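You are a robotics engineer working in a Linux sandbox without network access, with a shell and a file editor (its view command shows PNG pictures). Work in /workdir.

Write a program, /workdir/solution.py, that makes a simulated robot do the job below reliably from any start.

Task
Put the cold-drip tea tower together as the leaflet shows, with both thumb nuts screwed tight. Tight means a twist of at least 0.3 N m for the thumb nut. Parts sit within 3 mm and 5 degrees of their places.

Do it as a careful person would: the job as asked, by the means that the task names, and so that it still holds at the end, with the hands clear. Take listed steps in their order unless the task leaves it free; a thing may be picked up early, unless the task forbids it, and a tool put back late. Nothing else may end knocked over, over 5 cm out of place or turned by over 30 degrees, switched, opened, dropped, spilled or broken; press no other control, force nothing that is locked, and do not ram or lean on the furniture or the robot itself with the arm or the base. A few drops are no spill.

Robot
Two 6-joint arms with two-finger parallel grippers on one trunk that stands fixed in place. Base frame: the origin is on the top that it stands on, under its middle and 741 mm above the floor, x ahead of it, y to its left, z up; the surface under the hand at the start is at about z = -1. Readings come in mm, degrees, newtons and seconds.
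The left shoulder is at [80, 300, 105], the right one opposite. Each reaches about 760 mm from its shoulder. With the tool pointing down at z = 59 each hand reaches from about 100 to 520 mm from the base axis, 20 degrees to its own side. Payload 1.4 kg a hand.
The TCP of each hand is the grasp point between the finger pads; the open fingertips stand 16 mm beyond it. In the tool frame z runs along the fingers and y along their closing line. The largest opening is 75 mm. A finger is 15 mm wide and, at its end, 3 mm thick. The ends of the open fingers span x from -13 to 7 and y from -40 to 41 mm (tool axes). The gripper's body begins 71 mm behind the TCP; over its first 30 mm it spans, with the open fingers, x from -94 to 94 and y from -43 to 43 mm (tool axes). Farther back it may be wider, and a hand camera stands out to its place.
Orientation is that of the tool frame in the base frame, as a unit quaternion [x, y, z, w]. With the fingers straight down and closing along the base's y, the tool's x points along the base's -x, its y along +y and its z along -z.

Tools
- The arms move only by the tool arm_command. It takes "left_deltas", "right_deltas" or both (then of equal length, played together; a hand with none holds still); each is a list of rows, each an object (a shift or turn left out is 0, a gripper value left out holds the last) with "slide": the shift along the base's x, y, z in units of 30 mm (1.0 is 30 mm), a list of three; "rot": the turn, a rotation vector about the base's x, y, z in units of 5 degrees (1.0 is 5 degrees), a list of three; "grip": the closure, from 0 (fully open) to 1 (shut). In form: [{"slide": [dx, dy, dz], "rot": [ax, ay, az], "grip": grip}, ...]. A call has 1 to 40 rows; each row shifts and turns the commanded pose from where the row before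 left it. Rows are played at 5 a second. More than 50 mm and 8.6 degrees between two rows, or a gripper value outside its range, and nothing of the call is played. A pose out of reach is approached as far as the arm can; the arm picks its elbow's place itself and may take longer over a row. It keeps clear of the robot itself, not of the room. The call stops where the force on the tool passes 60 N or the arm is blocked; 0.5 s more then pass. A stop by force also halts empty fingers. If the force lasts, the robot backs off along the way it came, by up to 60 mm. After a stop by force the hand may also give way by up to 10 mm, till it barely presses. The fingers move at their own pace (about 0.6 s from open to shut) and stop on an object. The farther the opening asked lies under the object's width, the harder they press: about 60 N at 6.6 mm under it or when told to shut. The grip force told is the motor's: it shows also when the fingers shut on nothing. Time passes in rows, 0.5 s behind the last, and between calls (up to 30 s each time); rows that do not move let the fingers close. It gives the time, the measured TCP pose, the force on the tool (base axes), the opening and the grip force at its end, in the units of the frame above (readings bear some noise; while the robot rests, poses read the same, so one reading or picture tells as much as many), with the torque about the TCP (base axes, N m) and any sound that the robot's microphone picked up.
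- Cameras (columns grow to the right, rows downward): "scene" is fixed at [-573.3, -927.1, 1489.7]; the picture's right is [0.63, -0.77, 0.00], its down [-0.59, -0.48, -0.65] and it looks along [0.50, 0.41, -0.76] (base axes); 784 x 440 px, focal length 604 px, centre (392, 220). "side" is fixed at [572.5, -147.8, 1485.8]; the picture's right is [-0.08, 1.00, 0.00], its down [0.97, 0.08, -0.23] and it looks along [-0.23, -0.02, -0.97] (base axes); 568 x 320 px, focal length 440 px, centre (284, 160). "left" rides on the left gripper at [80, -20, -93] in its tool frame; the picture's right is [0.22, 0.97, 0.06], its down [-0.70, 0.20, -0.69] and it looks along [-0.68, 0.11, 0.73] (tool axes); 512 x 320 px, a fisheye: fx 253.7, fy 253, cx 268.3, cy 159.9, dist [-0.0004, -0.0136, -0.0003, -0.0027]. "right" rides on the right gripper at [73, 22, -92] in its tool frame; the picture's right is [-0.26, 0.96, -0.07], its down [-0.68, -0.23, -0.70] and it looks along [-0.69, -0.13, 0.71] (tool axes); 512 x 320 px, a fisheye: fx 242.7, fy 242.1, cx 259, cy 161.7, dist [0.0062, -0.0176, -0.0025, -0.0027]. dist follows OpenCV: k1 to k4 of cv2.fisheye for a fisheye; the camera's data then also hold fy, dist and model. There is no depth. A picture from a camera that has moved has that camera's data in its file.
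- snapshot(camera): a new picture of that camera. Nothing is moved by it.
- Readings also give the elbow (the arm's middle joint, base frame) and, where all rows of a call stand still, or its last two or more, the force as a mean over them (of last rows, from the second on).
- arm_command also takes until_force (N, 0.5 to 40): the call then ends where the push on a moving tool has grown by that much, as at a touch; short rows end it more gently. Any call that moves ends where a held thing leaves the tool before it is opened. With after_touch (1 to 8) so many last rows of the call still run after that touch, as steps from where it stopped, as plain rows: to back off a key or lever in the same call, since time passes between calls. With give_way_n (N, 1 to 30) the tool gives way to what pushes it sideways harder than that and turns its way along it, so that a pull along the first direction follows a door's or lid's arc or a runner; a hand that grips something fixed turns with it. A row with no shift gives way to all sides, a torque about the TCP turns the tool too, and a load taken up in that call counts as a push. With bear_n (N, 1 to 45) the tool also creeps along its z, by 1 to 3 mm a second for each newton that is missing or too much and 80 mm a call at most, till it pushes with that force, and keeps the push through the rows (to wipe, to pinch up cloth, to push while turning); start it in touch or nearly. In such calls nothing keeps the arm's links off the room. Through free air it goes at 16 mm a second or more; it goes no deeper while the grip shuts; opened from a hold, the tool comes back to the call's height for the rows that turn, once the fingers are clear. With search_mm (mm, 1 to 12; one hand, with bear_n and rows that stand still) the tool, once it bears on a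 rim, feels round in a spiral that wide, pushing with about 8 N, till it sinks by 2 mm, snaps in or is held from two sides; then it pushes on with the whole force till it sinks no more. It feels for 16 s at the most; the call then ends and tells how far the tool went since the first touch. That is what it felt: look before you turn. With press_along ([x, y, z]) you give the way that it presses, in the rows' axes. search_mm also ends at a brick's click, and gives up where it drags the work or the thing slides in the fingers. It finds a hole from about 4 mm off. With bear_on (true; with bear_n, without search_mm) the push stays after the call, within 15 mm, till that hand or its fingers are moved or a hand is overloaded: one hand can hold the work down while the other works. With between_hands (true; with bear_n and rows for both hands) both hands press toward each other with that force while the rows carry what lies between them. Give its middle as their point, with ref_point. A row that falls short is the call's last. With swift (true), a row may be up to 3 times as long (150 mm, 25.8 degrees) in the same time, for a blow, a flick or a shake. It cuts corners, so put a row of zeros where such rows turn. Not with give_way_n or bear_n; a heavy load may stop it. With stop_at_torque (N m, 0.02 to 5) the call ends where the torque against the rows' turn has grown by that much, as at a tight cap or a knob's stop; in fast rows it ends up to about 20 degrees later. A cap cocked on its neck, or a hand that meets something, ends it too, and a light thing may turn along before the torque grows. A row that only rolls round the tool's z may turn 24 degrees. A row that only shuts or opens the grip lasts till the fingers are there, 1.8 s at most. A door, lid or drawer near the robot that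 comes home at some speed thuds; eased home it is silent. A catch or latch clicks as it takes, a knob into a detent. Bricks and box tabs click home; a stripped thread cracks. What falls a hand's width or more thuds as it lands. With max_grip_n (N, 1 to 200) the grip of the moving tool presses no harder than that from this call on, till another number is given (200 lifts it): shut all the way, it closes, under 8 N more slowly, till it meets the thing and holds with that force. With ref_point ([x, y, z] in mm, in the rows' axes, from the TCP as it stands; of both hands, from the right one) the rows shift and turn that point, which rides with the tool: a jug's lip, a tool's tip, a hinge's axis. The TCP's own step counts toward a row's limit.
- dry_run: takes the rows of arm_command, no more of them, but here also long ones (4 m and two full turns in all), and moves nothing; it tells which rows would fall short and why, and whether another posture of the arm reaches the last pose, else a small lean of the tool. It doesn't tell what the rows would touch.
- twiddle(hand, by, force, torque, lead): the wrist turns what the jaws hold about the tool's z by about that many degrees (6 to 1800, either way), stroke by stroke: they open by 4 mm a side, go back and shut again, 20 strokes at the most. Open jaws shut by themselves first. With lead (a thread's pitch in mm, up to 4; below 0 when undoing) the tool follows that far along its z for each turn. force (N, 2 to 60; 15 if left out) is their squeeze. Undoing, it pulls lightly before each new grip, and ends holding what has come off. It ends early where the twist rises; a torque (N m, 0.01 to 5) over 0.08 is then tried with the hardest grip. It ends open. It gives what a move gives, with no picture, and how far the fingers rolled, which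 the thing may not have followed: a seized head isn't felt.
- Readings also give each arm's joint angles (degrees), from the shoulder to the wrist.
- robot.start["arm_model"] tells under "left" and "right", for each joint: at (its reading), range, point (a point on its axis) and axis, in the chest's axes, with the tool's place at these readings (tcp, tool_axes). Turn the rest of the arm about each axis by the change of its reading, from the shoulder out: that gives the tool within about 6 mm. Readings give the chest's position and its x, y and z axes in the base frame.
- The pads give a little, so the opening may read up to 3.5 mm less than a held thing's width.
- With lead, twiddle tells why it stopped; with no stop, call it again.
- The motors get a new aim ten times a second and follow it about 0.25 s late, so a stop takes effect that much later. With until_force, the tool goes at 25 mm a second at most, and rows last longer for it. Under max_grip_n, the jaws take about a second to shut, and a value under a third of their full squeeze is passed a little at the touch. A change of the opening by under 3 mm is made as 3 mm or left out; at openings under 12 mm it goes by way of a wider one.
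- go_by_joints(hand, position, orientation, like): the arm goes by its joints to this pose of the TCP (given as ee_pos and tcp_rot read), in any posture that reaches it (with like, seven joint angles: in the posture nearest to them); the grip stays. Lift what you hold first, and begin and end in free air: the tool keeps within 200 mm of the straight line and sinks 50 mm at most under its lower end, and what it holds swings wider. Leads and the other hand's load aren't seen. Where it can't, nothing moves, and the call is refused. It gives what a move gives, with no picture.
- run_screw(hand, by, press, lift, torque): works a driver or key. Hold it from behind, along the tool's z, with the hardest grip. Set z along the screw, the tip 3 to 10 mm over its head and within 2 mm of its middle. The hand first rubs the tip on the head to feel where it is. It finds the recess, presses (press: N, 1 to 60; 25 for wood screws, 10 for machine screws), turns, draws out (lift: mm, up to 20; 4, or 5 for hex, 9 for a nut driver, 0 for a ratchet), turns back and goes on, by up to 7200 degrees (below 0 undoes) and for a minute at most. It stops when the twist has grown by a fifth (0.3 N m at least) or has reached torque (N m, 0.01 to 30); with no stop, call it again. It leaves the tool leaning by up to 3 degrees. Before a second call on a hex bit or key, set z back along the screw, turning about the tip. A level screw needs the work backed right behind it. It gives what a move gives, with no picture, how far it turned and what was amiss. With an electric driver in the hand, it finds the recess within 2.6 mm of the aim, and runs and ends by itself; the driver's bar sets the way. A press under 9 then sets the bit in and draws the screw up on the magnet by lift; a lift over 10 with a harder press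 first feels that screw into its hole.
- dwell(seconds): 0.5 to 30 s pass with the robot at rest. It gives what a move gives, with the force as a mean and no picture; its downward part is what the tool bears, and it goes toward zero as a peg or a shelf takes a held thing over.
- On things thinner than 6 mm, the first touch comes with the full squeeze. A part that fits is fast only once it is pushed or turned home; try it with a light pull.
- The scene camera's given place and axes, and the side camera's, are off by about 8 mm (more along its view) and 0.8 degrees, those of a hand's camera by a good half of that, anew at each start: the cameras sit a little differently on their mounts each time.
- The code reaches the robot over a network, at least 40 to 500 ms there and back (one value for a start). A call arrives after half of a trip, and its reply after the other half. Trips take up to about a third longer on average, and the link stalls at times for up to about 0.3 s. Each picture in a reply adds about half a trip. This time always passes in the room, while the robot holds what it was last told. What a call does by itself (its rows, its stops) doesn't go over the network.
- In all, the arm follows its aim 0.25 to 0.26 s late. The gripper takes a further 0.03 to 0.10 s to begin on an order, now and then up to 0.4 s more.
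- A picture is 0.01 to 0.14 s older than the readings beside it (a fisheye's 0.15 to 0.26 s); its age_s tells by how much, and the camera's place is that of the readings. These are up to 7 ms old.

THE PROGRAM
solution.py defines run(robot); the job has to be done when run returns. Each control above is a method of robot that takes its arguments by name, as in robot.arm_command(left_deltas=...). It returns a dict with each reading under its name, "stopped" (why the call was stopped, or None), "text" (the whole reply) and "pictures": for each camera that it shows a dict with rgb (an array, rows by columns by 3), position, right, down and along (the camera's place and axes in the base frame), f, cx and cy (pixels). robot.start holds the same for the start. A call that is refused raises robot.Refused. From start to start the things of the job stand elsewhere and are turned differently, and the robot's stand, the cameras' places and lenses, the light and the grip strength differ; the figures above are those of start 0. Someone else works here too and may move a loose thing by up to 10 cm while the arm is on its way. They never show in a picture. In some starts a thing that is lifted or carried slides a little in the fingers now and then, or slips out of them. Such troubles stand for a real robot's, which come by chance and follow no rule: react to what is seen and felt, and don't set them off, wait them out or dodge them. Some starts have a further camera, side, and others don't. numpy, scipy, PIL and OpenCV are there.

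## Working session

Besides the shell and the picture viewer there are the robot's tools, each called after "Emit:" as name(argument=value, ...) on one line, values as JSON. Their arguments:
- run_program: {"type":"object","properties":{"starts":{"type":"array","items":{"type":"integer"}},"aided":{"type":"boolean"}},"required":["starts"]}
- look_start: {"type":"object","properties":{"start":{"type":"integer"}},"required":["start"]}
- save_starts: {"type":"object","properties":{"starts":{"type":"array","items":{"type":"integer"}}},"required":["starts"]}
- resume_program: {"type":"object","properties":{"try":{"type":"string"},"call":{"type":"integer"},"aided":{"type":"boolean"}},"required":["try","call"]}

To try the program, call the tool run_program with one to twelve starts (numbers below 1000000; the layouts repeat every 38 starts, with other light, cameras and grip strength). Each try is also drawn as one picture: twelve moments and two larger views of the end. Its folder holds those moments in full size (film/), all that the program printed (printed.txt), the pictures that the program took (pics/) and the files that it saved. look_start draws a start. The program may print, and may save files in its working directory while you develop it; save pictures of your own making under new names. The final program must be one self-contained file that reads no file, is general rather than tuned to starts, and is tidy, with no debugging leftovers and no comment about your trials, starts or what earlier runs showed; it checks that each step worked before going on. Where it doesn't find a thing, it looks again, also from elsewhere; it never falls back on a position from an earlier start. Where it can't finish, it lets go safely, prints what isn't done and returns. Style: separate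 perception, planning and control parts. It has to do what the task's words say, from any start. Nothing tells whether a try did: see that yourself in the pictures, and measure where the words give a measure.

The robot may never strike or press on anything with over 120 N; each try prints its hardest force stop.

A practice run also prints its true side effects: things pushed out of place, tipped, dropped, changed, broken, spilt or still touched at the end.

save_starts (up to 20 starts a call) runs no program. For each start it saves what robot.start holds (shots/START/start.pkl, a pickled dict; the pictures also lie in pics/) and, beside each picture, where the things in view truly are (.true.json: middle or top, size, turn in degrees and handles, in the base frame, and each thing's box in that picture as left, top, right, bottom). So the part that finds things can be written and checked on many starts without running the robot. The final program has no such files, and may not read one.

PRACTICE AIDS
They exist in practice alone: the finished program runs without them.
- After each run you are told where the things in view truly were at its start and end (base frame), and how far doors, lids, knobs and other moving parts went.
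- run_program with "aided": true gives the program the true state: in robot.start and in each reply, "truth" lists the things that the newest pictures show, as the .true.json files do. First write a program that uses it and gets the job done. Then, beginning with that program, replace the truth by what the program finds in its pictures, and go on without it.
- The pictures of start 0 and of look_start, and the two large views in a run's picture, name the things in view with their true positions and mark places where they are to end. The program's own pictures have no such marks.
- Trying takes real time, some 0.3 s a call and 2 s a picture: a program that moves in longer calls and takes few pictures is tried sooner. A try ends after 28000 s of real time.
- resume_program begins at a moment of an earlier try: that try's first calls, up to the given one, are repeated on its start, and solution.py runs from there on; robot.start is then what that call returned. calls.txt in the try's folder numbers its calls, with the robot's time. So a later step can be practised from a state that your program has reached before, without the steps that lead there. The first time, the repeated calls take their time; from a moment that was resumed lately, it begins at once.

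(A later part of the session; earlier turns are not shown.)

```bash
cd /workdir && md5sum solution.py && wc -l solution.py && ls runs | grep '^031' && ls runs/031_start1018 && grep -n -i -E 'truth|pickle|open\(|imwrite|debug|start ?[0-9]|trial' solution.py | head -20
```

```text
0958083ff61974e82b54c08b159b211f  solution.py
2809 solution.py
031_start1000
031_start1001
031_start1003
031_start1005
031_start1008
031_start1011
031_start1015
031_start1018
031_start1020
031_start1022
031_start1024
031_start1036
calls.txt
film
film.png
pics
printed.txt
solution.py
```

View /workdir/runs/031_start1018/film.png

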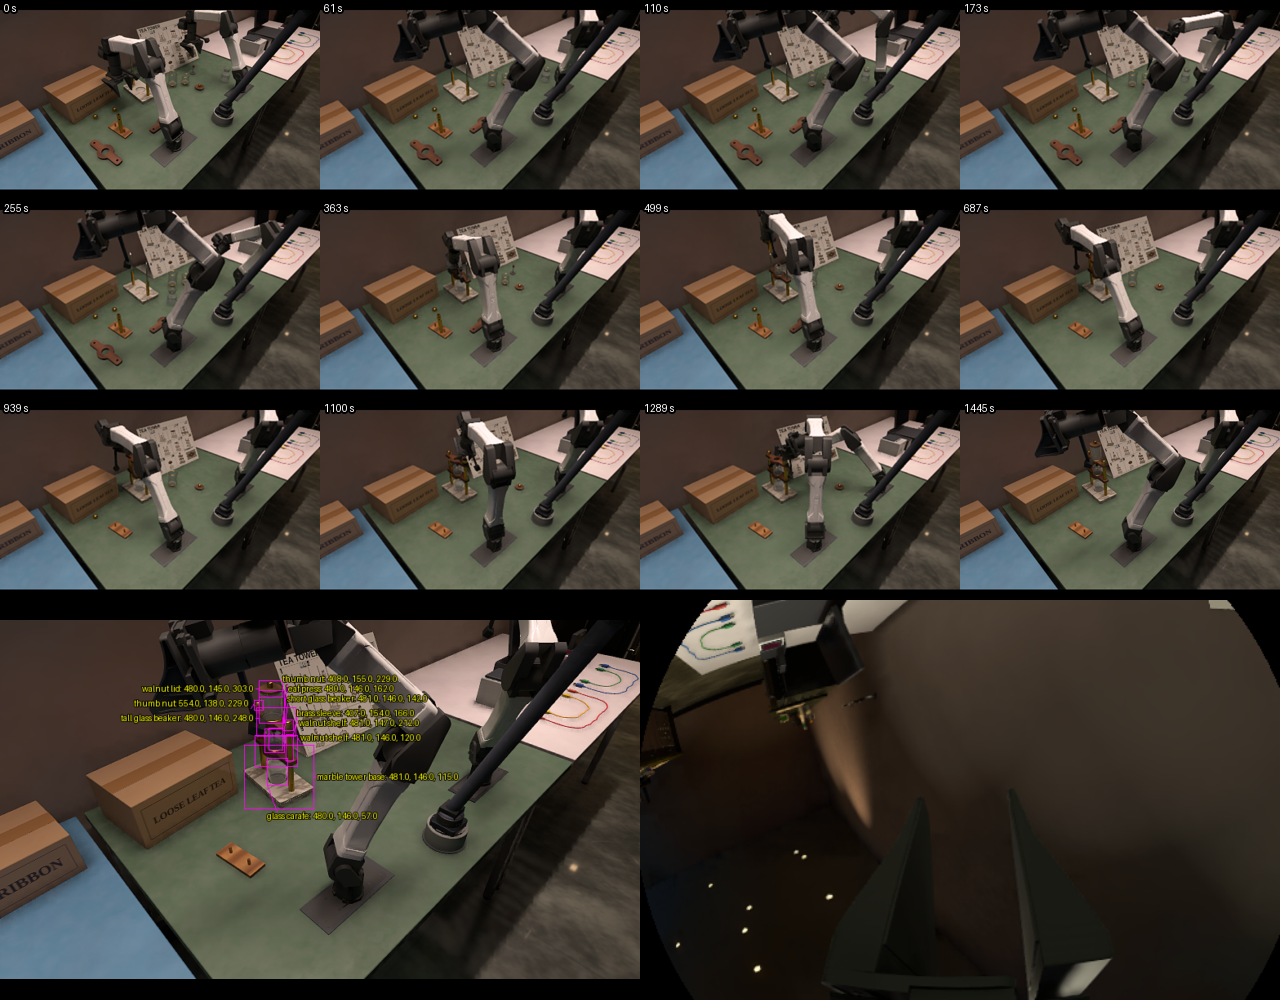

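View /workdir/runs/031_start1008/film.png

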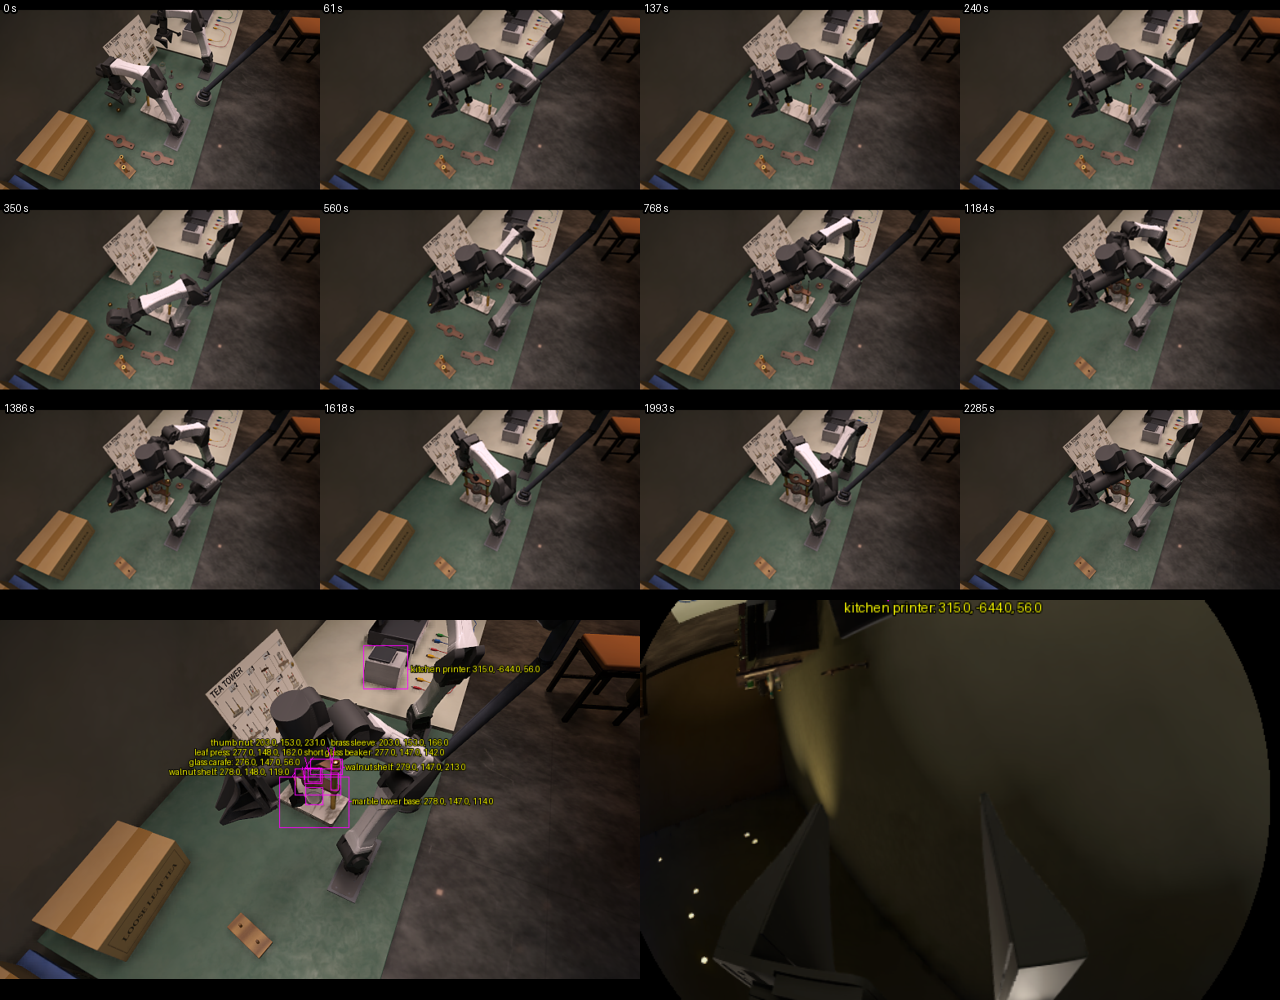

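```bash
cd /workdir && cat runs/031_start1008/printed.txt | tail -40; echo ------; cat runs/031_start1018/printed.txt | tail -30
```

```text
carafe: the carafe is not where it was
lower shelf: the shelf sticks above its seat
first thumb nut: the nut has slipped
tall beaker: the tall beaker has slipped
The tower is complete.
------
carafe: the carafe is not where it was
The tower is complete.
```

Emit:
run_program(starts=[2015,2017,2019,2021,2023,2028,2033,2036,2039,2043,2047,2051])

```text
start 2015: the program ran to its end; ended at 1980 s after 855 calls; force stops 0; side effects: none; picture: runs/032_start2015/film.png
truly, at the start (base frame, mm): marble tower base middle [262.0, -67.0, 115.0], turned -21.0 degrees; glass carafe middle [403.0, -258.0, 39.0], turned -67.0 degrees; walnut shelf middle [220.0, 162.0, 1.0], turned 36.0 degrees; walnut shelf middle [365.0, 197.0, 1.0], turned -88.0 degrees; short glass beaker middle [468.0, -138.0, 28.0], turned 105.0 degrees; tall glass beaker middle [149.0, -235.0, 42.0], turned -99.0 degrees; leaf press middle [301.0, -315.0, 28.0], turned -162.0 degrees; walnut lid middle [382.0, -470.0, 10.0], turned 74.0 degrees; brass sleeve middle [299.0, 314.0, 46.0], turned 60.0 degrees; brass sleeve middle [355.0, 328.0, 46.0], turned -54.0 degrees; thumb nut middle [468.0, 120.0, 6.0], turned 4.0 degrees; thumb nut middle [286.0, 57.0, 6.0], turned 111.0 degrees; peg board middle [337.0, 333.0, 9.0], turned -79.0 degrees; leaflet middle [645.0, -344.0, 128.0], turned -93.0 degrees; tea leaf carton middle [623.0, 415.0, 61.0], turned -91.0 degrees
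truly, at the end (base frame, mm): marble tower base middle [262.0, -67.0, 115.0], turned -23.0 degrees; glass carafe middle [263.0, -67.0, 55.0], turned -6.0 degrees; walnut shelf middle [262.0, -67.0, 120.0], turned -23.0 degrees; walnut shelf middle [262.0, -67.0, 214.0], turned 157.0 degrees; short glass beaker middle [263.0, -66.0, 143.0], turned -170.0 degrees; tall glass beaker middle [263.0, -67.0, 252.0], turned -100.0 degrees; leaf press middle [263.0, -67.0, 163.0], turned -141.0 degrees; walnut lid middle [263.0, -66.0, 308.0], turned 126.0 degrees; brass sleeve middle [331.0, -96.0, 167.0], turned 40.0 degrees; brass sleeve middle [192.0, -38.0, 167.0], turned -173.0 degrees; thumb nut middle [332.0, -97.0, 232.0], turned -21.0 degrees; thumb nut middle [193.0, -37.0, 232.0], turned 136.0 degrees
carafe: the carafe is not where it was
short beaker: the short beaker has slipped
short beaker: the short beaker is not where it was
first thumb nut: the right arm was stopped on its way: stopped in row 5 (right hand): the held thing left the tool; the commanded pose is now the measured one
second thumb nut: the nut is not where it was
second thumb nut: the nut is not where it was
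The tower is complete.

start 2017: the program ran to its end; ended at 1801 s after 869 calls; force stops 0; side effects: none; picture: runs/032_start2017/film.png
truly, at the start (base frame, mm): marble tower base middle [248.0, 181.0, 122.0], turned -177.0 degrees; glass carafe middle [449.0, 280.0, 44.0], turned 106.0 degrees; walnut shelf middle [291.0, 352.0, 4.0], turned 53.0 degrees; walnut shelf middle [481.0, 598.0, 4.0], turned -73.0 degrees; short glass beaker middle [518.0, 138.0, 32.0], turned 158.0 degrees; tall glass beaker middle [305.0, -15.0, 47.0], turned -74.0 degrees; leaf press middle [210.0, 2.0, 32.0], turned 156.0 degrees; walnut lid middle [115.0, -137.0, 14.0], turned 142.0 degrees; brass sleeve middle [310.0, 499.0, 51.0], turned 163.0 degrees; brass sleeve middle [345.0, 499.0, 51.0], turned 62.0 degrees; thumb nut middle [583.0, 276.0, 10.0], turned 175.0 degrees; thumb nut middle [386.0, 634.0, 10.0], turned -29.0 degrees; peg board middle [334.0, 497.0, 13.0], turned -73.0 degrees; leaflet middle [592.0, -188.0, 125.0], turned -86.0 degrees; kitchen printer middle [300.0, -685.0, 59.0], turned -90.0 degrees
truly, at the end (base frame, mm): marble tower base middle [248.0, 181.0, 122.0], turned -178.0 degrees; glass carafe middle [247.0, 181.0, 60.0], turned 138.0 degrees; walnut shelf middle [248.0, 182.0, 224.0], turned 2.0 degrees; walnut shelf middle [248.0, 181.0, 127.0], turned -177.0 degrees; short glass beaker middle [248.0, 182.0, 151.0], turned -158.0 degrees; tall glass beaker middle [249.0, 181.0, 263.0], turned -117.0 degrees; leaf press middle [249.0, 181.0, 171.0], turned 150.0 degrees; walnut lid middle [250.0, 180.0, 320.0], turned -135.0 degrees; brass sleeve middle [171.0, 178.0, 175.0], turned 114.0 degrees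; brass sleeve middle [326.0, 184.0, 175.0], turned -8.0 degrees; thumb nut middle [326.0, 184.0, 242.0], turned -93.0 degrees; thumb nut middle [170.0, 178.0, 242.0], turned -21.0 degrees; kitchen printer middle [300.0, -685.0, 59.0], turned -90.0 degrees
lid: the lid has slipped
The tower is complete.

start 2019: the program ran to its end; ended at 1617 s after 881 calls; force stops 0; side effects: none; picture: runs/032_start2019/film.png
truly, at the start (base frame, mm): marble tower base middle [227.0, -131.0, 109.0], turned -113.0 degrees; glass carafe middle [383.0, -330.0, 37.0], turned -98.0 degrees; walnut shelf middle [292.0, 119.0, 0.0], turned -69.0 degrees; walnut shelf middle [468.0, 9.0, 0.0], turned -45.0 degrees; short glass beaker middle [284.0, -343.0, 26.0], turned -145.0 degrees; tall glass beaker middle [461.0, -198.0, 40.0], turned 113.0 degrees; leaf press middle [209.0, -534.0, 26.0], turned 67.0 degrees; walnut lid middle [126.0, -450.0, 9.0], turned 140.0 degrees; brass sleeve middle [396.0, 281.0, 44.0], turned -2.0 degrees; brass sleeve middle [427.0, 268.0, 44.0], turned -133.0 degrees; thumb nut middle [426.0, 190.0, 6.0], turned -71.0 degrees; thumb nut middle [396.0, -149.0, 6.0], turned -54.0 degrees; peg board middle [409.0, 278.0, 8.0], turned -104.0 degrees; leaflet middle [564.0, -507.0, 138.0], turned -96.0 degrees; tea leaf carton middle [652.0, 260.0, 57.0], turned -93.0 degrees
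truly, at the end (base frame, mm): marble tower base middle [229.0, -132.0, 109.0], turned -120.0 degrees; glass carafe middle [230.0, -132.0, 52.0], turned -105.0 degrees; walnut shelf middle [229.0, -132.0, 114.0], turned -120.0 degrees; walnut shelf middle [229.0, -132.0, 204.0], turned -120.0 degrees; short glass beaker middle [230.0, -132.0, 136.0], turned -129.0 degrees; tall glass beaker middle [230.0, -132.0, 240.0], turned -179.0 degrees; leaf press middle [230.0, -132.0, 155.0], turned -172.0 degrees; walnut lid middle [230.0, -133.0, 294.0], turned -49.0 degrees; brass sleeve middle [192.0, -194.0, 159.0], turned -2.0 degrees; brass sleeve middle [265.0, -69.0, 159.0], turned 172.0 degrees; thumb nut middle [265.0, -69.0, 221.0], turned 160.0 degrees; thumb nut middle [192.0, -194.0, 221.0], turned -34.0 degrees
second thumb nut: the nut does not go in
The tower is complete.

start 2021: the program ran to its end; ended at 1847 s after 856 calls; force stops 0; side effects: none; picture: runs/032_start2021/film.png
truly, at the start (base frame, mm): marble tower base middle [287.0, -106.0, 104.0], turned 22.0 degrees; glass carafe middle [383.0, -620.0, 33.0], turned -73.0 degrees; walnut shelf middle [155.0, 104.0, -4.0], turned -106.0 degrees; walnut shelf middle [338.0, 87.0, -4.0], turned -82.0 degrees; short glass beaker middle [469.0, -222.0, 22.0], turned 125.0 degrees; tall glass beaker middle [231.0, -321.0, 35.0], turned -9.0 degrees; leaf press middle [371.0, -370.0, 22.0], turned -53.0 degrees; walnut lid middle [459.0, -495.0, 5.0], turned -115.0 degrees; brass sleeve middle [215.0, 291.0, 39.0], turned 163.0 degrees; brass sleeve middle [298.0, 270.0, 39.0], turned -128.0 degrees; thumb nut middle [479.0, -142.0, 2.0], turned -169.0 degrees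; thumb nut middle [531.0, -167.0, 2.0], turned 32.0 degrees; peg board middle [256.0, 283.0, 4.0], turned -104.0 degrees; tea leaf carton middle [627.0, 276.0, 58.0], turned -95.0 degrees; leaflet middle [626.0, -419.0, 125.0], turned -86.0 degrees; ribbon carton middle [640.0, 657.0, 43.0], turned -89.0 degrees
truly, at the end (base frame, mm): marble tower base middle [302.0, -121.0, 104.0], turned 31.0 degrees; glass carafe middle [301.0, -121.0, 48.0], turned -12.0 degrees; walnut shelf middle [302.0, -120.0, 109.0], turned -149.0 degrees; walnut shelf middle [302.0, -120.0, 199.0], turned 31.0 degrees; short glass beaker middle [301.0, -120.0, 131.0], turned -127.0 degrees; tall glass beaker middle [301.0, -121.0, 234.0], turned -30.0 degrees; leaf press middle [302.0, -121.0, 150.0], turned 15.0 degrees; walnut lid middle [302.0, -121.0, 287.0], turned -77.0 degrees; brass sleeve middle [363.0, -83.0, 154.0], turned 76.0 degrees; brass sleeve middle [241.0, -158.0, 154.0], turned 93.0 degrees; thumb nut middle [241.0, -158.0, 215.0], turned 123.0 degrees; thumb nut middle [363.0, -84.0, 215.0], turned 38.0 degrees
upper shelf: the shelf is not where it was
upper shelf: the shelf is not where it was
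The tower is complete.

start 2023: the program ran to its end; ended at 1513 s after 648 calls; force stops 0; side effects: none; picture: runs/032_start2023/film.png
truly, at the start (base frame, mm): marble tower base middle [268.0, 66.0, 115.0], turned -112.0 degrees; glass carafe middle [374.0, -240.0, 42.0], turned -147.0 degrees; walnut shelf middle [204.0, 362.0, 5.0], turned -78.0 degrees; walnut shelf middle [364.0, 451.0, 5.0], turned -66.0 degrees; short glass beaker middle [464.0, 107.0, 31.0], turned 132.0 degrees; tall glass beaker middle [431.0, -96.0, 45.0], turned -75.0 degrees; leaf press middle [472.0, 244.0, 31.0], turned -150.0 degrees; walnut lid middle [161.0, -142.0, 14.0], turned 44.0 degrees; brass sleeve middle [238.0, 596.0, 49.0], turned -69.0 degrees; brass sleeve middle [312.0, 561.0, 49.0], turned 71.0 degrees; thumb nut middle [386.0, 256.0, 11.0], turned 158.0 degrees; thumb nut middle [509.0, 432.0, 11.0], turned -170.0 degrees; leaflet middle [627.0, -239.0, 133.0], turned -94.0 degrees; peg board middle [288.0, 579.0, 13.0], turned -92.0 degrees; tea leaf carton middle [691.0, 561.0, 66.0], turned -93.0 degrees; kitchen printer middle [242.0, -698.0, 60.0], turned -94.0 degrees
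truly, at the end (base frame, mm): marble tower base middle [266.0, 69.0, 115.0], turned -118.0 degrees; glass carafe middle [265.0, 69.0, 58.0], turned -107.0 degrees; walnut shelf middle [266.0, 68.0, 211.0], turned -118.0 degrees; walnut shelf middle [265.0, 69.0, 120.0], turned -118.0 degrees; short glass beaker middle [265.0, 69.0, 142.0], turned 179.0 degrees; tall glass beaker middle [266.0, 69.0, 247.0], turned -20.0 degrees; leaf press middle [266.0, 69.0, 161.0], turned 175.0 degrees; walnut lid middle [267.0, 69.0, 301.0], turned -6.0 degrees; brass sleeve middle [300.0, 134.0, 165.0], turned 159.0 degrees; brass sleeve middle [232.0, 5.0, 165.0], turned -52.0 degrees; thumb nut middle [232.0, 4.0, 228.0], turned 113.0 degrees; thumb nut middle [300.0, 133.0, 228.0], turned 163.0 degrees; kitchen printer middle [242.0, -698.0, 60.0], turned -94.0 degrees; peg board middle [288.0, 579.0, 13.0], turned -92.0 degrees
The tower is complete.

start 2028: the program ran to its end; ended at 1421 s after 650 calls; force stops 0; side effects: none; picture: runs/032_start2028/film.png
truly, at the start (base frame, mm): marble tower base middle [357.0, 173.0, 111.0], turned -157.0 degrees; glass carafe middle [290.0, -92.0, 37.0], turned 144.0 degrees; walnut shelf middle [203.0, 479.0, 0.0], turned -15.0 degrees; walnut shelf middle [407.0, 492.0, 0.0], turned -102.0 degrees; short glass beaker middle [210.0, 306.0, 26.0], turned -145.0 degrees; tall glass beaker middle [360.0, 47.0, 40.0], turned -7.0 degrees; leaf press middle [37.0, 96.0, 26.0], turned 101.0 degrees; walnut lid middle [368.0, -199.0, 9.0], turned -9.0 degrees; brass sleeve middle [111.0, 631.0, 44.0], turned 84.0 degrees; brass sleeve middle [169.0, 658.0, 44.0], turned -160.0 degrees; thumb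 nut middle [353.0, 299.0, 5.0], turned 79.0 degrees; thumb nut middle [334.0, 340.0, 5.0], turned -88.0 degrees; leaflet middle [621.0, -104.0, 135.0], turned -88.0 degrees; kitchen printer middle [328.0, -628.0, 55.0], turned -86.0 degrees; tea leaf carton middle [591.0, 691.0, 58.0], turned -87.0 degrees
truly, at the end (base frame, mm): marble tower base middle [352.0, 175.0, 111.0], turned -162.0 degrees; glass carafe middle [350.0, 174.0, 53.0], turned -123.0 degrees; walnut shelf middle [352.0, 174.0, 209.0], turned -162.0 degrees; walnut shelf middle [351.0, 174.0, 116.0], turned -162.0 degrees; short glass beaker middle [352.0, 175.0, 139.0], turned -142.0 degrees; tall glass beaker middle [352.0, 174.0, 246.0], turned -49.0 degrees; leaf press middle [351.0, 174.0, 159.0], turned 82.0 degrees; walnut lid middle [353.0, 175.0, 301.0], turned 24.0 degrees; brass sleeve middle [281.0, 152.0, 163.0], turned -58.0 degrees; brass sleeve middle [423.0, 198.0, 163.0], turned 126.0 degrees; thumb nut middle [422.0, 198.0, 227.0], turned -53.0 degrees; thumb nut middle [281.0, 151.0, 227.0], turned 114.0 degrees; kitchen printer middle [328.0, -628.0, 55.0], turned -86.0 degrees
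The tower is complete.

start 2033: the program ran to its end; ended at 1725 s after 868 calls; force stops 0; side effects: none; picture: runs/032_start2033/film.png
truly, at the start (base frame, mm): marble tower base middle [517.0, 13.0, 125.0], turned -163.0 degrees; glass carafe middle [207.0, 31.0, 45.0], turned 28.0 degrees; walnut shelf middle [219.0, 214.0, 4.0], turned -5.0 degrees; walnut shelf middle [423.0, 214.0, 4.0], turned -112.0 degrees; short glass beaker middle [344.0, -459.0, 33.0], turned -136.0 degrees; tall glass beaker middle [261.0, -69.0, 48.0], turned 27.0 degrees; leaf press middle [275.0, -439.0, 33.0], turned 150.0 degrees; walnut lid middle [375.0, -288.0, 14.0], turned -114.0 degrees; brass sleeve middle [305.0, 401.0, 52.0], turned -24.0 degrees; brass sleeve middle [402.0, 403.0, 52.0], turned -102.0 degrees; thumb nut middle [537.0, 343.0, 10.0], turned -136.0 degrees; thumb nut middle [291.0, 47.0, 10.0], turned -70.0 degrees; peg board middle [350.0, 399.0, 13.0], turned -76.0 degrees; leaflet middle [563.0, -415.0, 131.0], turned -98.0 degrees; tea leaf carton middle [694.0, 412.0, 62.0], turned -98.0 degrees
truly, at the end (base frame, mm): marble tower base middle [398.0, 43.0, 125.0], turned -178.0 degrees; glass carafe middle [398.0, 44.0, 62.0], turned 24.0 degrees; walnut shelf middle [398.0, 42.0, 231.0], turned 2.0 degrees; walnut shelf middle [398.0, 43.0, 130.0], turned -178.0 degrees; short glass beaker middle [398.0, 42.0, 155.0], turned -79.0 degrees; tall glass beaker middle [399.0, 42.0, 270.0], turned 29.0 degrees; leaf press middle [399.0, 43.0, 176.0], turned -59.0 degrees; walnut lid middle [400.0, 42.0, 330.0], turned -91.0 degrees; brass sleeve middle [478.0, 46.0, 181.0], turned -49.0 degrees; brass sleeve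 middle [318.0, 41.0, 181.0], turned 142.0 degrees; thumb nut middle [478.0, 46.0, 249.0], turned 72.0 degrees; thumb nut middle [318.0, 40.0, 249.0], turned 174.0 degrees
leaf press: the press is not where it was
The tower is complete.

start 2036: the program ran to its end; ended at 1784 s after 755 calls; force stops 0; side effects: none; picture: runs/032_start2036/film.png
truly, at the start (base frame, mm): marble tower base middle [216.0, -51.0, 119.0], turned 6.0 degrees; glass carafe middle [288.0, -550.0, 42.0], turned 11.0 degrees; walnut shelf middle [260.0, 208.0, 2.0], turned 70.0 degrees; walnut shelf middle [396.0, 204.0, 2.0], turned -74.0 degrees; short glass beaker middle [287.0, -327.0, 30.0], turned -37.0 degrees; tall glass beaker middle [423.0, -193.0, 45.0], turned 154.0 degrees; leaf press middle [392.0, -337.0, 30.0], turned 104.0 degrees; walnut lid middle [408.0, -48.0, 12.0], turned 98.0 degrees; brass sleeve middle [359.0, 413.0, 49.0], turned 62.0 degrees; brass sleeve middle [402.0, 396.0, 49.0], turned 3.0 degrees; thumb nut middle [512.0, 30.0, 8.0], turned 42.0 degrees; thumb nut middle [193.0, 85.0, 8.0], turned 151.0 degrees; peg board middle [388.0, 416.0, 11.0], turned -114.0 degrees; leaflet middle [574.0, -341.0, 124.0], turned -97.0 degrees; tea leaf carton middle [630.0, 385.0, 64.0], turned -91.0 degrees
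truly, at the end (base frame, mm): marble tower base middle [215.0, -48.0, 119.0], turned 5.0 degrees; glass carafe middle [214.0, -48.0, 58.0], turned 180.0 degrees; walnut shelf middle [215.0, -49.0, 220.0], turned 5.0 degrees; walnut shelf middle [215.0, -48.0, 124.0], turned -175.0 degrees; short glass beaker middle [215.0, -48.0, 147.0], turned 109.0 degrees; tall glass beaker middle [215.0, -48.0, 258.0], turned -149.0 degrees; leaf press middle [215.0, -49.0, 168.0], turned -161.0 degrees; walnut lid middle [215.0, -48.0, 315.0], turned 80.0 degrees; brass sleeve middle [138.0, -55.0, 172.0], turned -37.0 degrees; brass sleeve middle [292.0, -41.0, 172.0], turned -68.0 degrees; thumb nut middle [291.0, -42.0, 238.0], turned 68.0 degrees; thumb nut middle [138.0, -54.0, 238.0], turned -162.0 degrees
lid: the lid is not where it was
The tower is complete.

start 2039: the program ran to its end; ended at 1309 s after 646 calls; force stops 0; side effects: none; picture: runs/032_start2039/film.png
truly, at the start (base frame, mm): marble tower base middle [275.0, -51.0, 120.0], turned -85.0 degrees; glass carafe middle [42.0, -141.0, 43.0], turned -54.0 degrees; walnut shelf middle [260.0, 181.0, 4.0], turned -86.0 degrees; walnut shelf middle [400.0, 176.0, 4.0], turned -85.0 degrees; short glass beaker middle [318.0, -490.0, 32.0], turned -87.0 degrees; tall glass beaker middle [199.0, -412.0, 46.0], turned -103.0 degrees; leaf press middle [238.0, -278.0, 32.0], turned -163.0 degrees; walnut lid middle [436.0, -183.0, 14.0], turned -113.0 degrees; brass sleeve middle [255.0, 302.0, 50.0], turned 28.0 degrees; brass sleeve middle [322.0, 329.0, 50.0], turned -13.0 degrees; thumb nut middle [502.0, -66.0, 10.0], turned 136.0 degrees; thumb nut middle [449.0,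 298.0, 10.0], turned -47.0 degrees; peg board middle [302.0, 322.0, 12.0], turned -86.0 degrees; tea leaf carton middle [634.0, 342.0, 61.0], turned -92.0 degrees; leaflet middle [582.0, -482.0, 126.0], turned -92.0 degrees
truly, at the end (base frame, mm): marble tower base middle [277.0, -48.0, 120.0], turned -91.0 degrees; glass carafe middle [277.0, -46.0, 60.0], turned -122.0 degrees; walnut shelf middle [277.0, -47.0, 125.0], turned -90.0 degrees; walnut shelf middle [277.0, -47.0, 222.0], turned -91.0 degrees; short glass beaker middle [277.0, -47.0, 149.0], turned 2.0 degrees; tall glass beaker middle [278.0, -47.0, 260.0], turned 31.0 degrees; leaf press middle [277.0, -48.0, 170.0], turned -58.0 degrees; walnut lid middle [279.0, -47.0, 317.0], turned -107.0 degrees; brass sleeve middle [277.0, 29.0, 174.0], turned -86.0 degrees; brass sleeve middle [275.0, -125.0, 174.0], turned -18.0 degrees; thumb nut middle [276.0, -125.0, 240.0], turned -124.0 degrees; thumb nut middle [278.0, 30.0, 240.0], turned 5.0 degrees
The tower is complete.

start 2043: the program ran to its end; ended at 1606 s after 826 calls; force stops 0; side effects: none; picture: runs/032_start2043/film.png
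truly, at the start (base frame, mm): marble tower base middle [510.0, -95.0, 102.0], turned 155.0 degrees; glass carafe middle [435.0, -578.0, 32.0], turned -86.0 degrees; walnut shelf middle [257.0, -6.0, -3.0], turned 3.0 degrees; walnut shelf middle [283.0, -144.0, -3.0], turned -11.0 degrees; short glass beaker middle [347.0, -480.0, 22.0], turned -152.0 degrees; tall glass beaker middle [359.0, -277.0, 35.0], turned -1.0 degrees; leaf press middle [154.0, -422.0, 22.0], turned -1.0 degrees; walnut lid middle [223.0, -349.0, 6.0], turned -154.0 degrees; brass sleeve middle [324.0, 206.0, 39.0], turned -170.0 degrees; brass sleeve middle [370.0, 245.0, 39.0], turned 81.0 degrees; thumb nut middle [165.0, 184.0, 2.0], turned 137.0 degrees; thumb nut middle [263.0, 235.0, 2.0], turned -27.0 degrees; peg board middle [361.0, 233.0, 4.0], turned -66.0 degrees; tea leaf carton middle [600.0, 260.0, 60.0], turned -91.0 degrees; leaflet middle [632.0, -483.0, 134.0], turned -83.0 degrees; ribbon carton middle [600.0, 644.0, 42.0], turned -86.0 degrees
truly, at the end (base frame, mm): marble tower base middle [496.0, -81.0, 102.0], turned 153.0 degrees; glass carafe middle [497.0, -81.0, 47.0], turned -31.0 degrees; walnut shelf middle [496.0, -81.0, 193.0], turned -27.0 degrees; walnut shelf middle [496.0, -80.0, 106.0], turned -27.0 degrees; short glass beaker middle [496.0, -81.0, 128.0], turned -34.0 degrees; tall glass beaker middle [496.0, -81.0, 228.0], turned 62.0 degrees; leaf press middle [496.0, -81.0, 146.0], turned 138.0 degrees; walnut lid middle [497.0, -81.0, 279.0], turned -60.0 degrees; brass sleeve middle [558.0, -112.0, 150.0], turned 145.0 degrees; brass sleeve middle [433.0, -50.0, 150.0], turned 36.0 degrees; thumb nut middle [558.0, -112.0, 210.0],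 turned 147.0 degrees; thumb nut middle [434.0, -49.0, 210.0], turned 53.0 degrees
The tower is complete.

start 2047: the program ran to its end; ended at 1440 s after 639 calls; force stops 0; side effects: none; picture: runs/032_start2047/film.png
truly, at the start (base frame, mm): marble tower base middle [400.0, 46.0, 101.0], turned -83.0 degrees; glass carafe middle [239.0, 42.0, 32.0], turned 91.0 degrees; walnut shelf middle [301.0, 269.0, -4.0], turned -88.0 degrees; walnut shelf middle [397.0, 315.0, -4.0], turned -94.0 degrees; short glass beaker middle [89.0, -170.0, 21.0], turned 21.0 degrees; tall glass beaker middle [446.0, -154.0, 34.0], turned 68.0 degrees; leaf press middle [245.0, -358.0, 21.0], turned -173.0 degrees; walnut lid middle [265.0, -95.0, 5.0], turned -108.0 degrees; brass sleeve middle [376.0, 473.0, 38.0], turned 99.0 degrees; brass sleeve middle [422.0, 446.0, 38.0], turned 67.0 degrees; thumb nut middle [576.0, 333.0, 1.0], turned -138.0 degrees; thumb nut middle [189.0, 258.0, 1.0], turned 104.0 degrees; peg board middle [410.0, 456.0, 3.0], turned -96.0 degrees; leaflet middle [651.0, -279.0, 134.0], turned -83.0 degrees; tea leaf carton middle [608.0, 532.0, 51.0], turned -85.0 degrees
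truly, at the end (base frame, mm): marble tower base middle [401.0, 47.0, 101.0], turned -85.0 degrees; glass carafe middle [400.0, 47.0, 46.0], turned 149.0 degrees; walnut shelf middle [401.0, 47.0, 106.0], turned -85.0 degrees; walnut shelf middle [402.0, 47.0, 194.0], turned -85.0 degrees; short glass beaker middle [402.0, 47.0, 127.0], turned 147.0 degrees; tall glass beaker middle [402.0, 47.0, 228.0], turned 103.0 degrees; leaf press middle [402.0, 46.0, 146.0], turned -77.0 degrees; walnut lid middle [401.0, 48.0, 280.0], turned -81.0 degrees; brass sleeve middle [408.0, -23.0, 150.0], turned 51.0 degrees; brass sleeve middle [395.0, 117.0, 150.0], turned 38.0 degrees; thumb nut middle [395.0, 117.0, 210.0], turned -48.0 degrees; thumb nut middle [407.0, -22.0, 210.0], turned -150.0 degrees
The tower is complete.

start 2051: the program ran to its end; ended at 1996 s after 961 calls; force stops 0; side effects: none; picture: runs/032_start2051/film.png
truly, at the start (base frame, mm): marble tower base middle [532.0, -186.0, 115.0], turned -2.0 degrees; glass carafe middle [281.0, -290.0, 38.0], turned -54.0 degrees; walnut shelf middle [219.0, 61.0, -2.0], turned -49.0 degrees; walnut shelf middle [436.0, 72.0, -2.0], turned -114.0 degrees; short glass beaker middle [213.0, -205.0, 26.0], turned -80.0 degrees; tall glass beaker middle [474.0, -505.0, 40.0], turned 11.0 degrees; leaf press middle [363.0, -169.0, 26.0], turned -130.0 degrees; walnut lid middle [253.0, -491.0, 8.0], turned -161.0 degrees; brass sleeve middle [334.0, 225.0, 45.0], turned 129.0 degrees; brass sleeve middle [421.0, 227.0, 45.0], turned 161.0 degrees; thumb nut middle [608.0, 41.0, 4.0], turned 42.0 degrees; thumb nut middle [458.0, -64.0, 4.0], turned -76.0 degrees; peg board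 middle [378.0, 226.0, 6.0], turned -103.0 degrees; tea leaf carton middle [627.0, 275.0, 55.0], turned -78.0 degrees; leaflet middle [718.0, -529.0, 129.0], turned -87.0 degrees; ribbon carton middle [594.0, 686.0, 46.0], turned 92.0 degrees
truly, at the end (base frame, mm): marble tower base middle [477.0, -192.0, 115.0], turned -5.0 degrees; glass carafe middle [476.0, -193.0, 54.0], turned -55.0 degrees; walnut shelf middle [477.0, -192.0, 120.0], turned 175.0 degrees; walnut shelf middle [476.0, -192.0, 216.0], turned 174.0 degrees; short glass beaker middle [478.0, -192.0, 143.0], turned 177.0 degrees; tall glass beaker middle [477.0, -192.0, 255.0], turned 51.0 degrees; leaf press middle [478.0, -193.0, 164.0], turned -60.0 degrees; walnut lid middle [478.0, -192.0, 312.0], turned -46.0 degrees; brass sleeve middle [554.0, -199.0, 168.0], turned 84.0 degrees; brass sleeve middle [400.0, -186.0, 168.0], turned 115.0 degrees; thumb nut middle [400.0, -185.0, 234.0], turned -74.0 degrees; thumb nut middle [554.0, -199.0, 234.0], turned -161.0 degrees
short beaker: the short beaker is not where it was
The tower is complete.
```

View /workdir/runs/032_start2015/film.png

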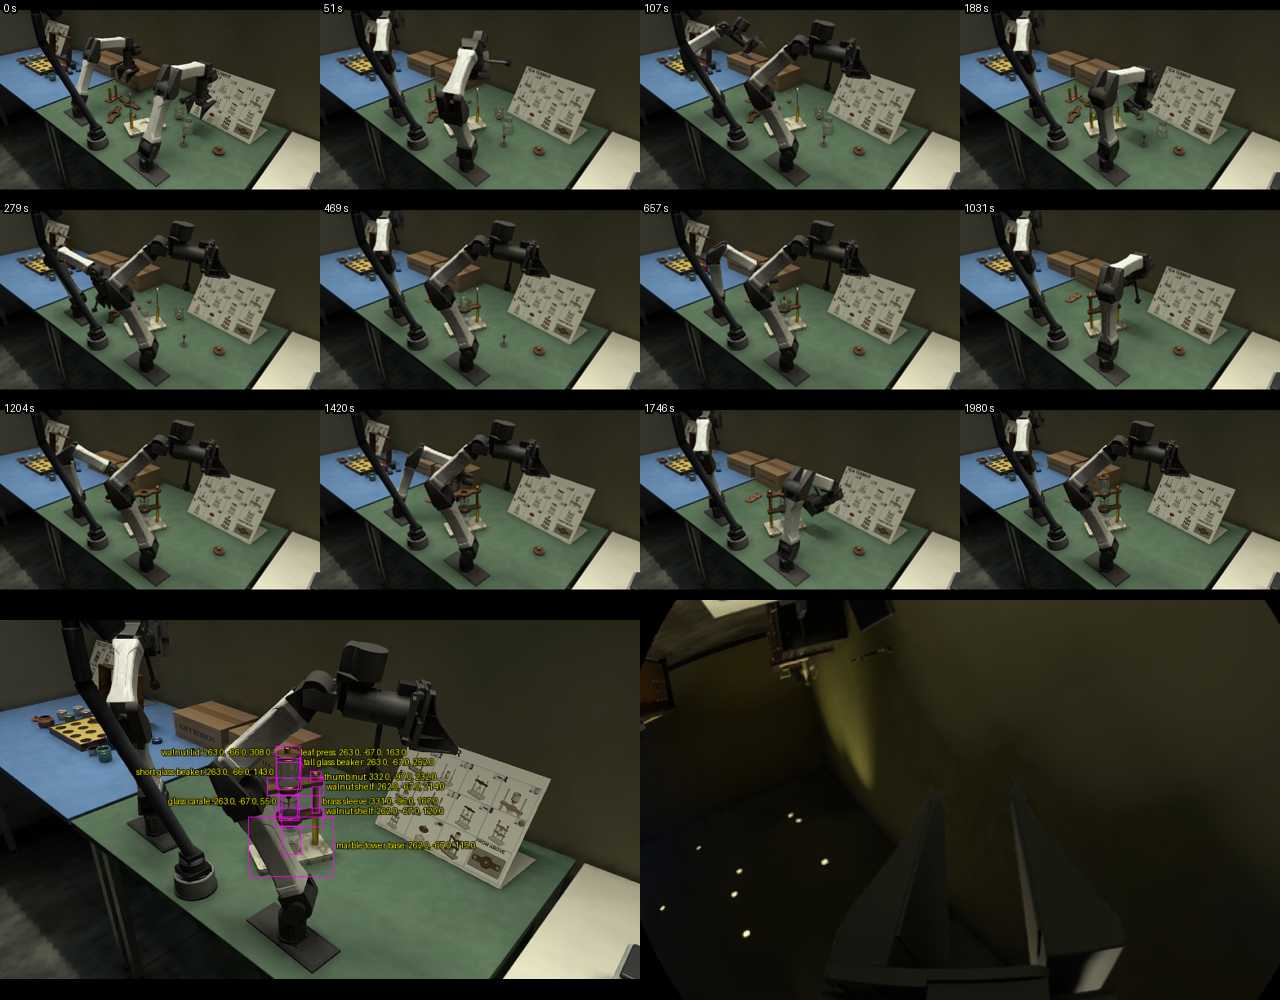

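```bash
cd /workdir && md5sum solution.py runs/032_start2015/solution.py runs/031_start1018/solution.py && for d in runs/031_* runs/032_*; do echo "$d: complete=$(grep -c 'tower is complete' $d/printed.txt) slips=$(grep -c -E 'slipped|left the tool' $d/printed.txt) refind=$(grep -c 'not where it was' $d/printed.txt) other=$(grep -v -E 'tower is complete|slipped|left the tool|not where it was' $d/printed.txt | tr '\n' ';')"; done
```

```text
0958083ff61974e82b54c08b159b211f  solution.py
0958083ff61974e82b54c08b159b211f  runs/032_start2015/solution.py
0958083ff61974e82b54c08b159b211f  runs/031_start1018/solution.py
runs/031_start1000: complete=1 slips=0 refind=1 other=
runs/031_start1001: complete=1 slips=1 refind=0 other=
runs/031_start1003: complete=1 slips=0 refind=1 other=
runs/031_start1005: complete=1 slips=0 refind=1 other=
runs/031_start1008: complete=1 slips=2 refind=1 other=lower shelf: the shelf sticks above its seat;
runs/031_start1011: complete=1 slips=1 refind=0 other=
runs/031_start1015: complete=1 slips=0 refind=1 other=
runs/031_start1018: complete=1 slips=0 refind=1 other=
runs/031_start1020: complete=1 slips=1 refind=1 other=
runs/031_start1022: complete=1 slips=0 refind=0 other=
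runs/031_start1024: complete=1 slips=1 refind=0 other=
runs/031_start1036: complete=1 slips=0 refind=0 other=
runs/032_start2015: complete=1 slips=2 refind=4 other=
runs/032_start2017: complete=1 slips=1 refind=0 other=
runs/032_start2019: complete=1 slips=0 refind=0 other=second thumb nut: the nut does not go in;
runs/032_start2021: complete=1 slips=0 refind=2 other=
runs/032_start2023: complete=1 slips=0 refind=0 other=
runs/032_start2028: complete=1 slips=0 refind=0 other=
runs/032_start2033: complete=1 slips=0 refind=1 other=
runs/032_start2036: complete=1 slips=0 refind=1 other=
runs/032_start2039: complete=1 slips=0 refind=0 other=
runs/032_start2043: complete=1 slips=0 refind=0 other=
runs/032_start2047: complete=1 slips=0 refind=0 other=
runs/032_start2051: complete=1 slips=0 refind=1 other=
```

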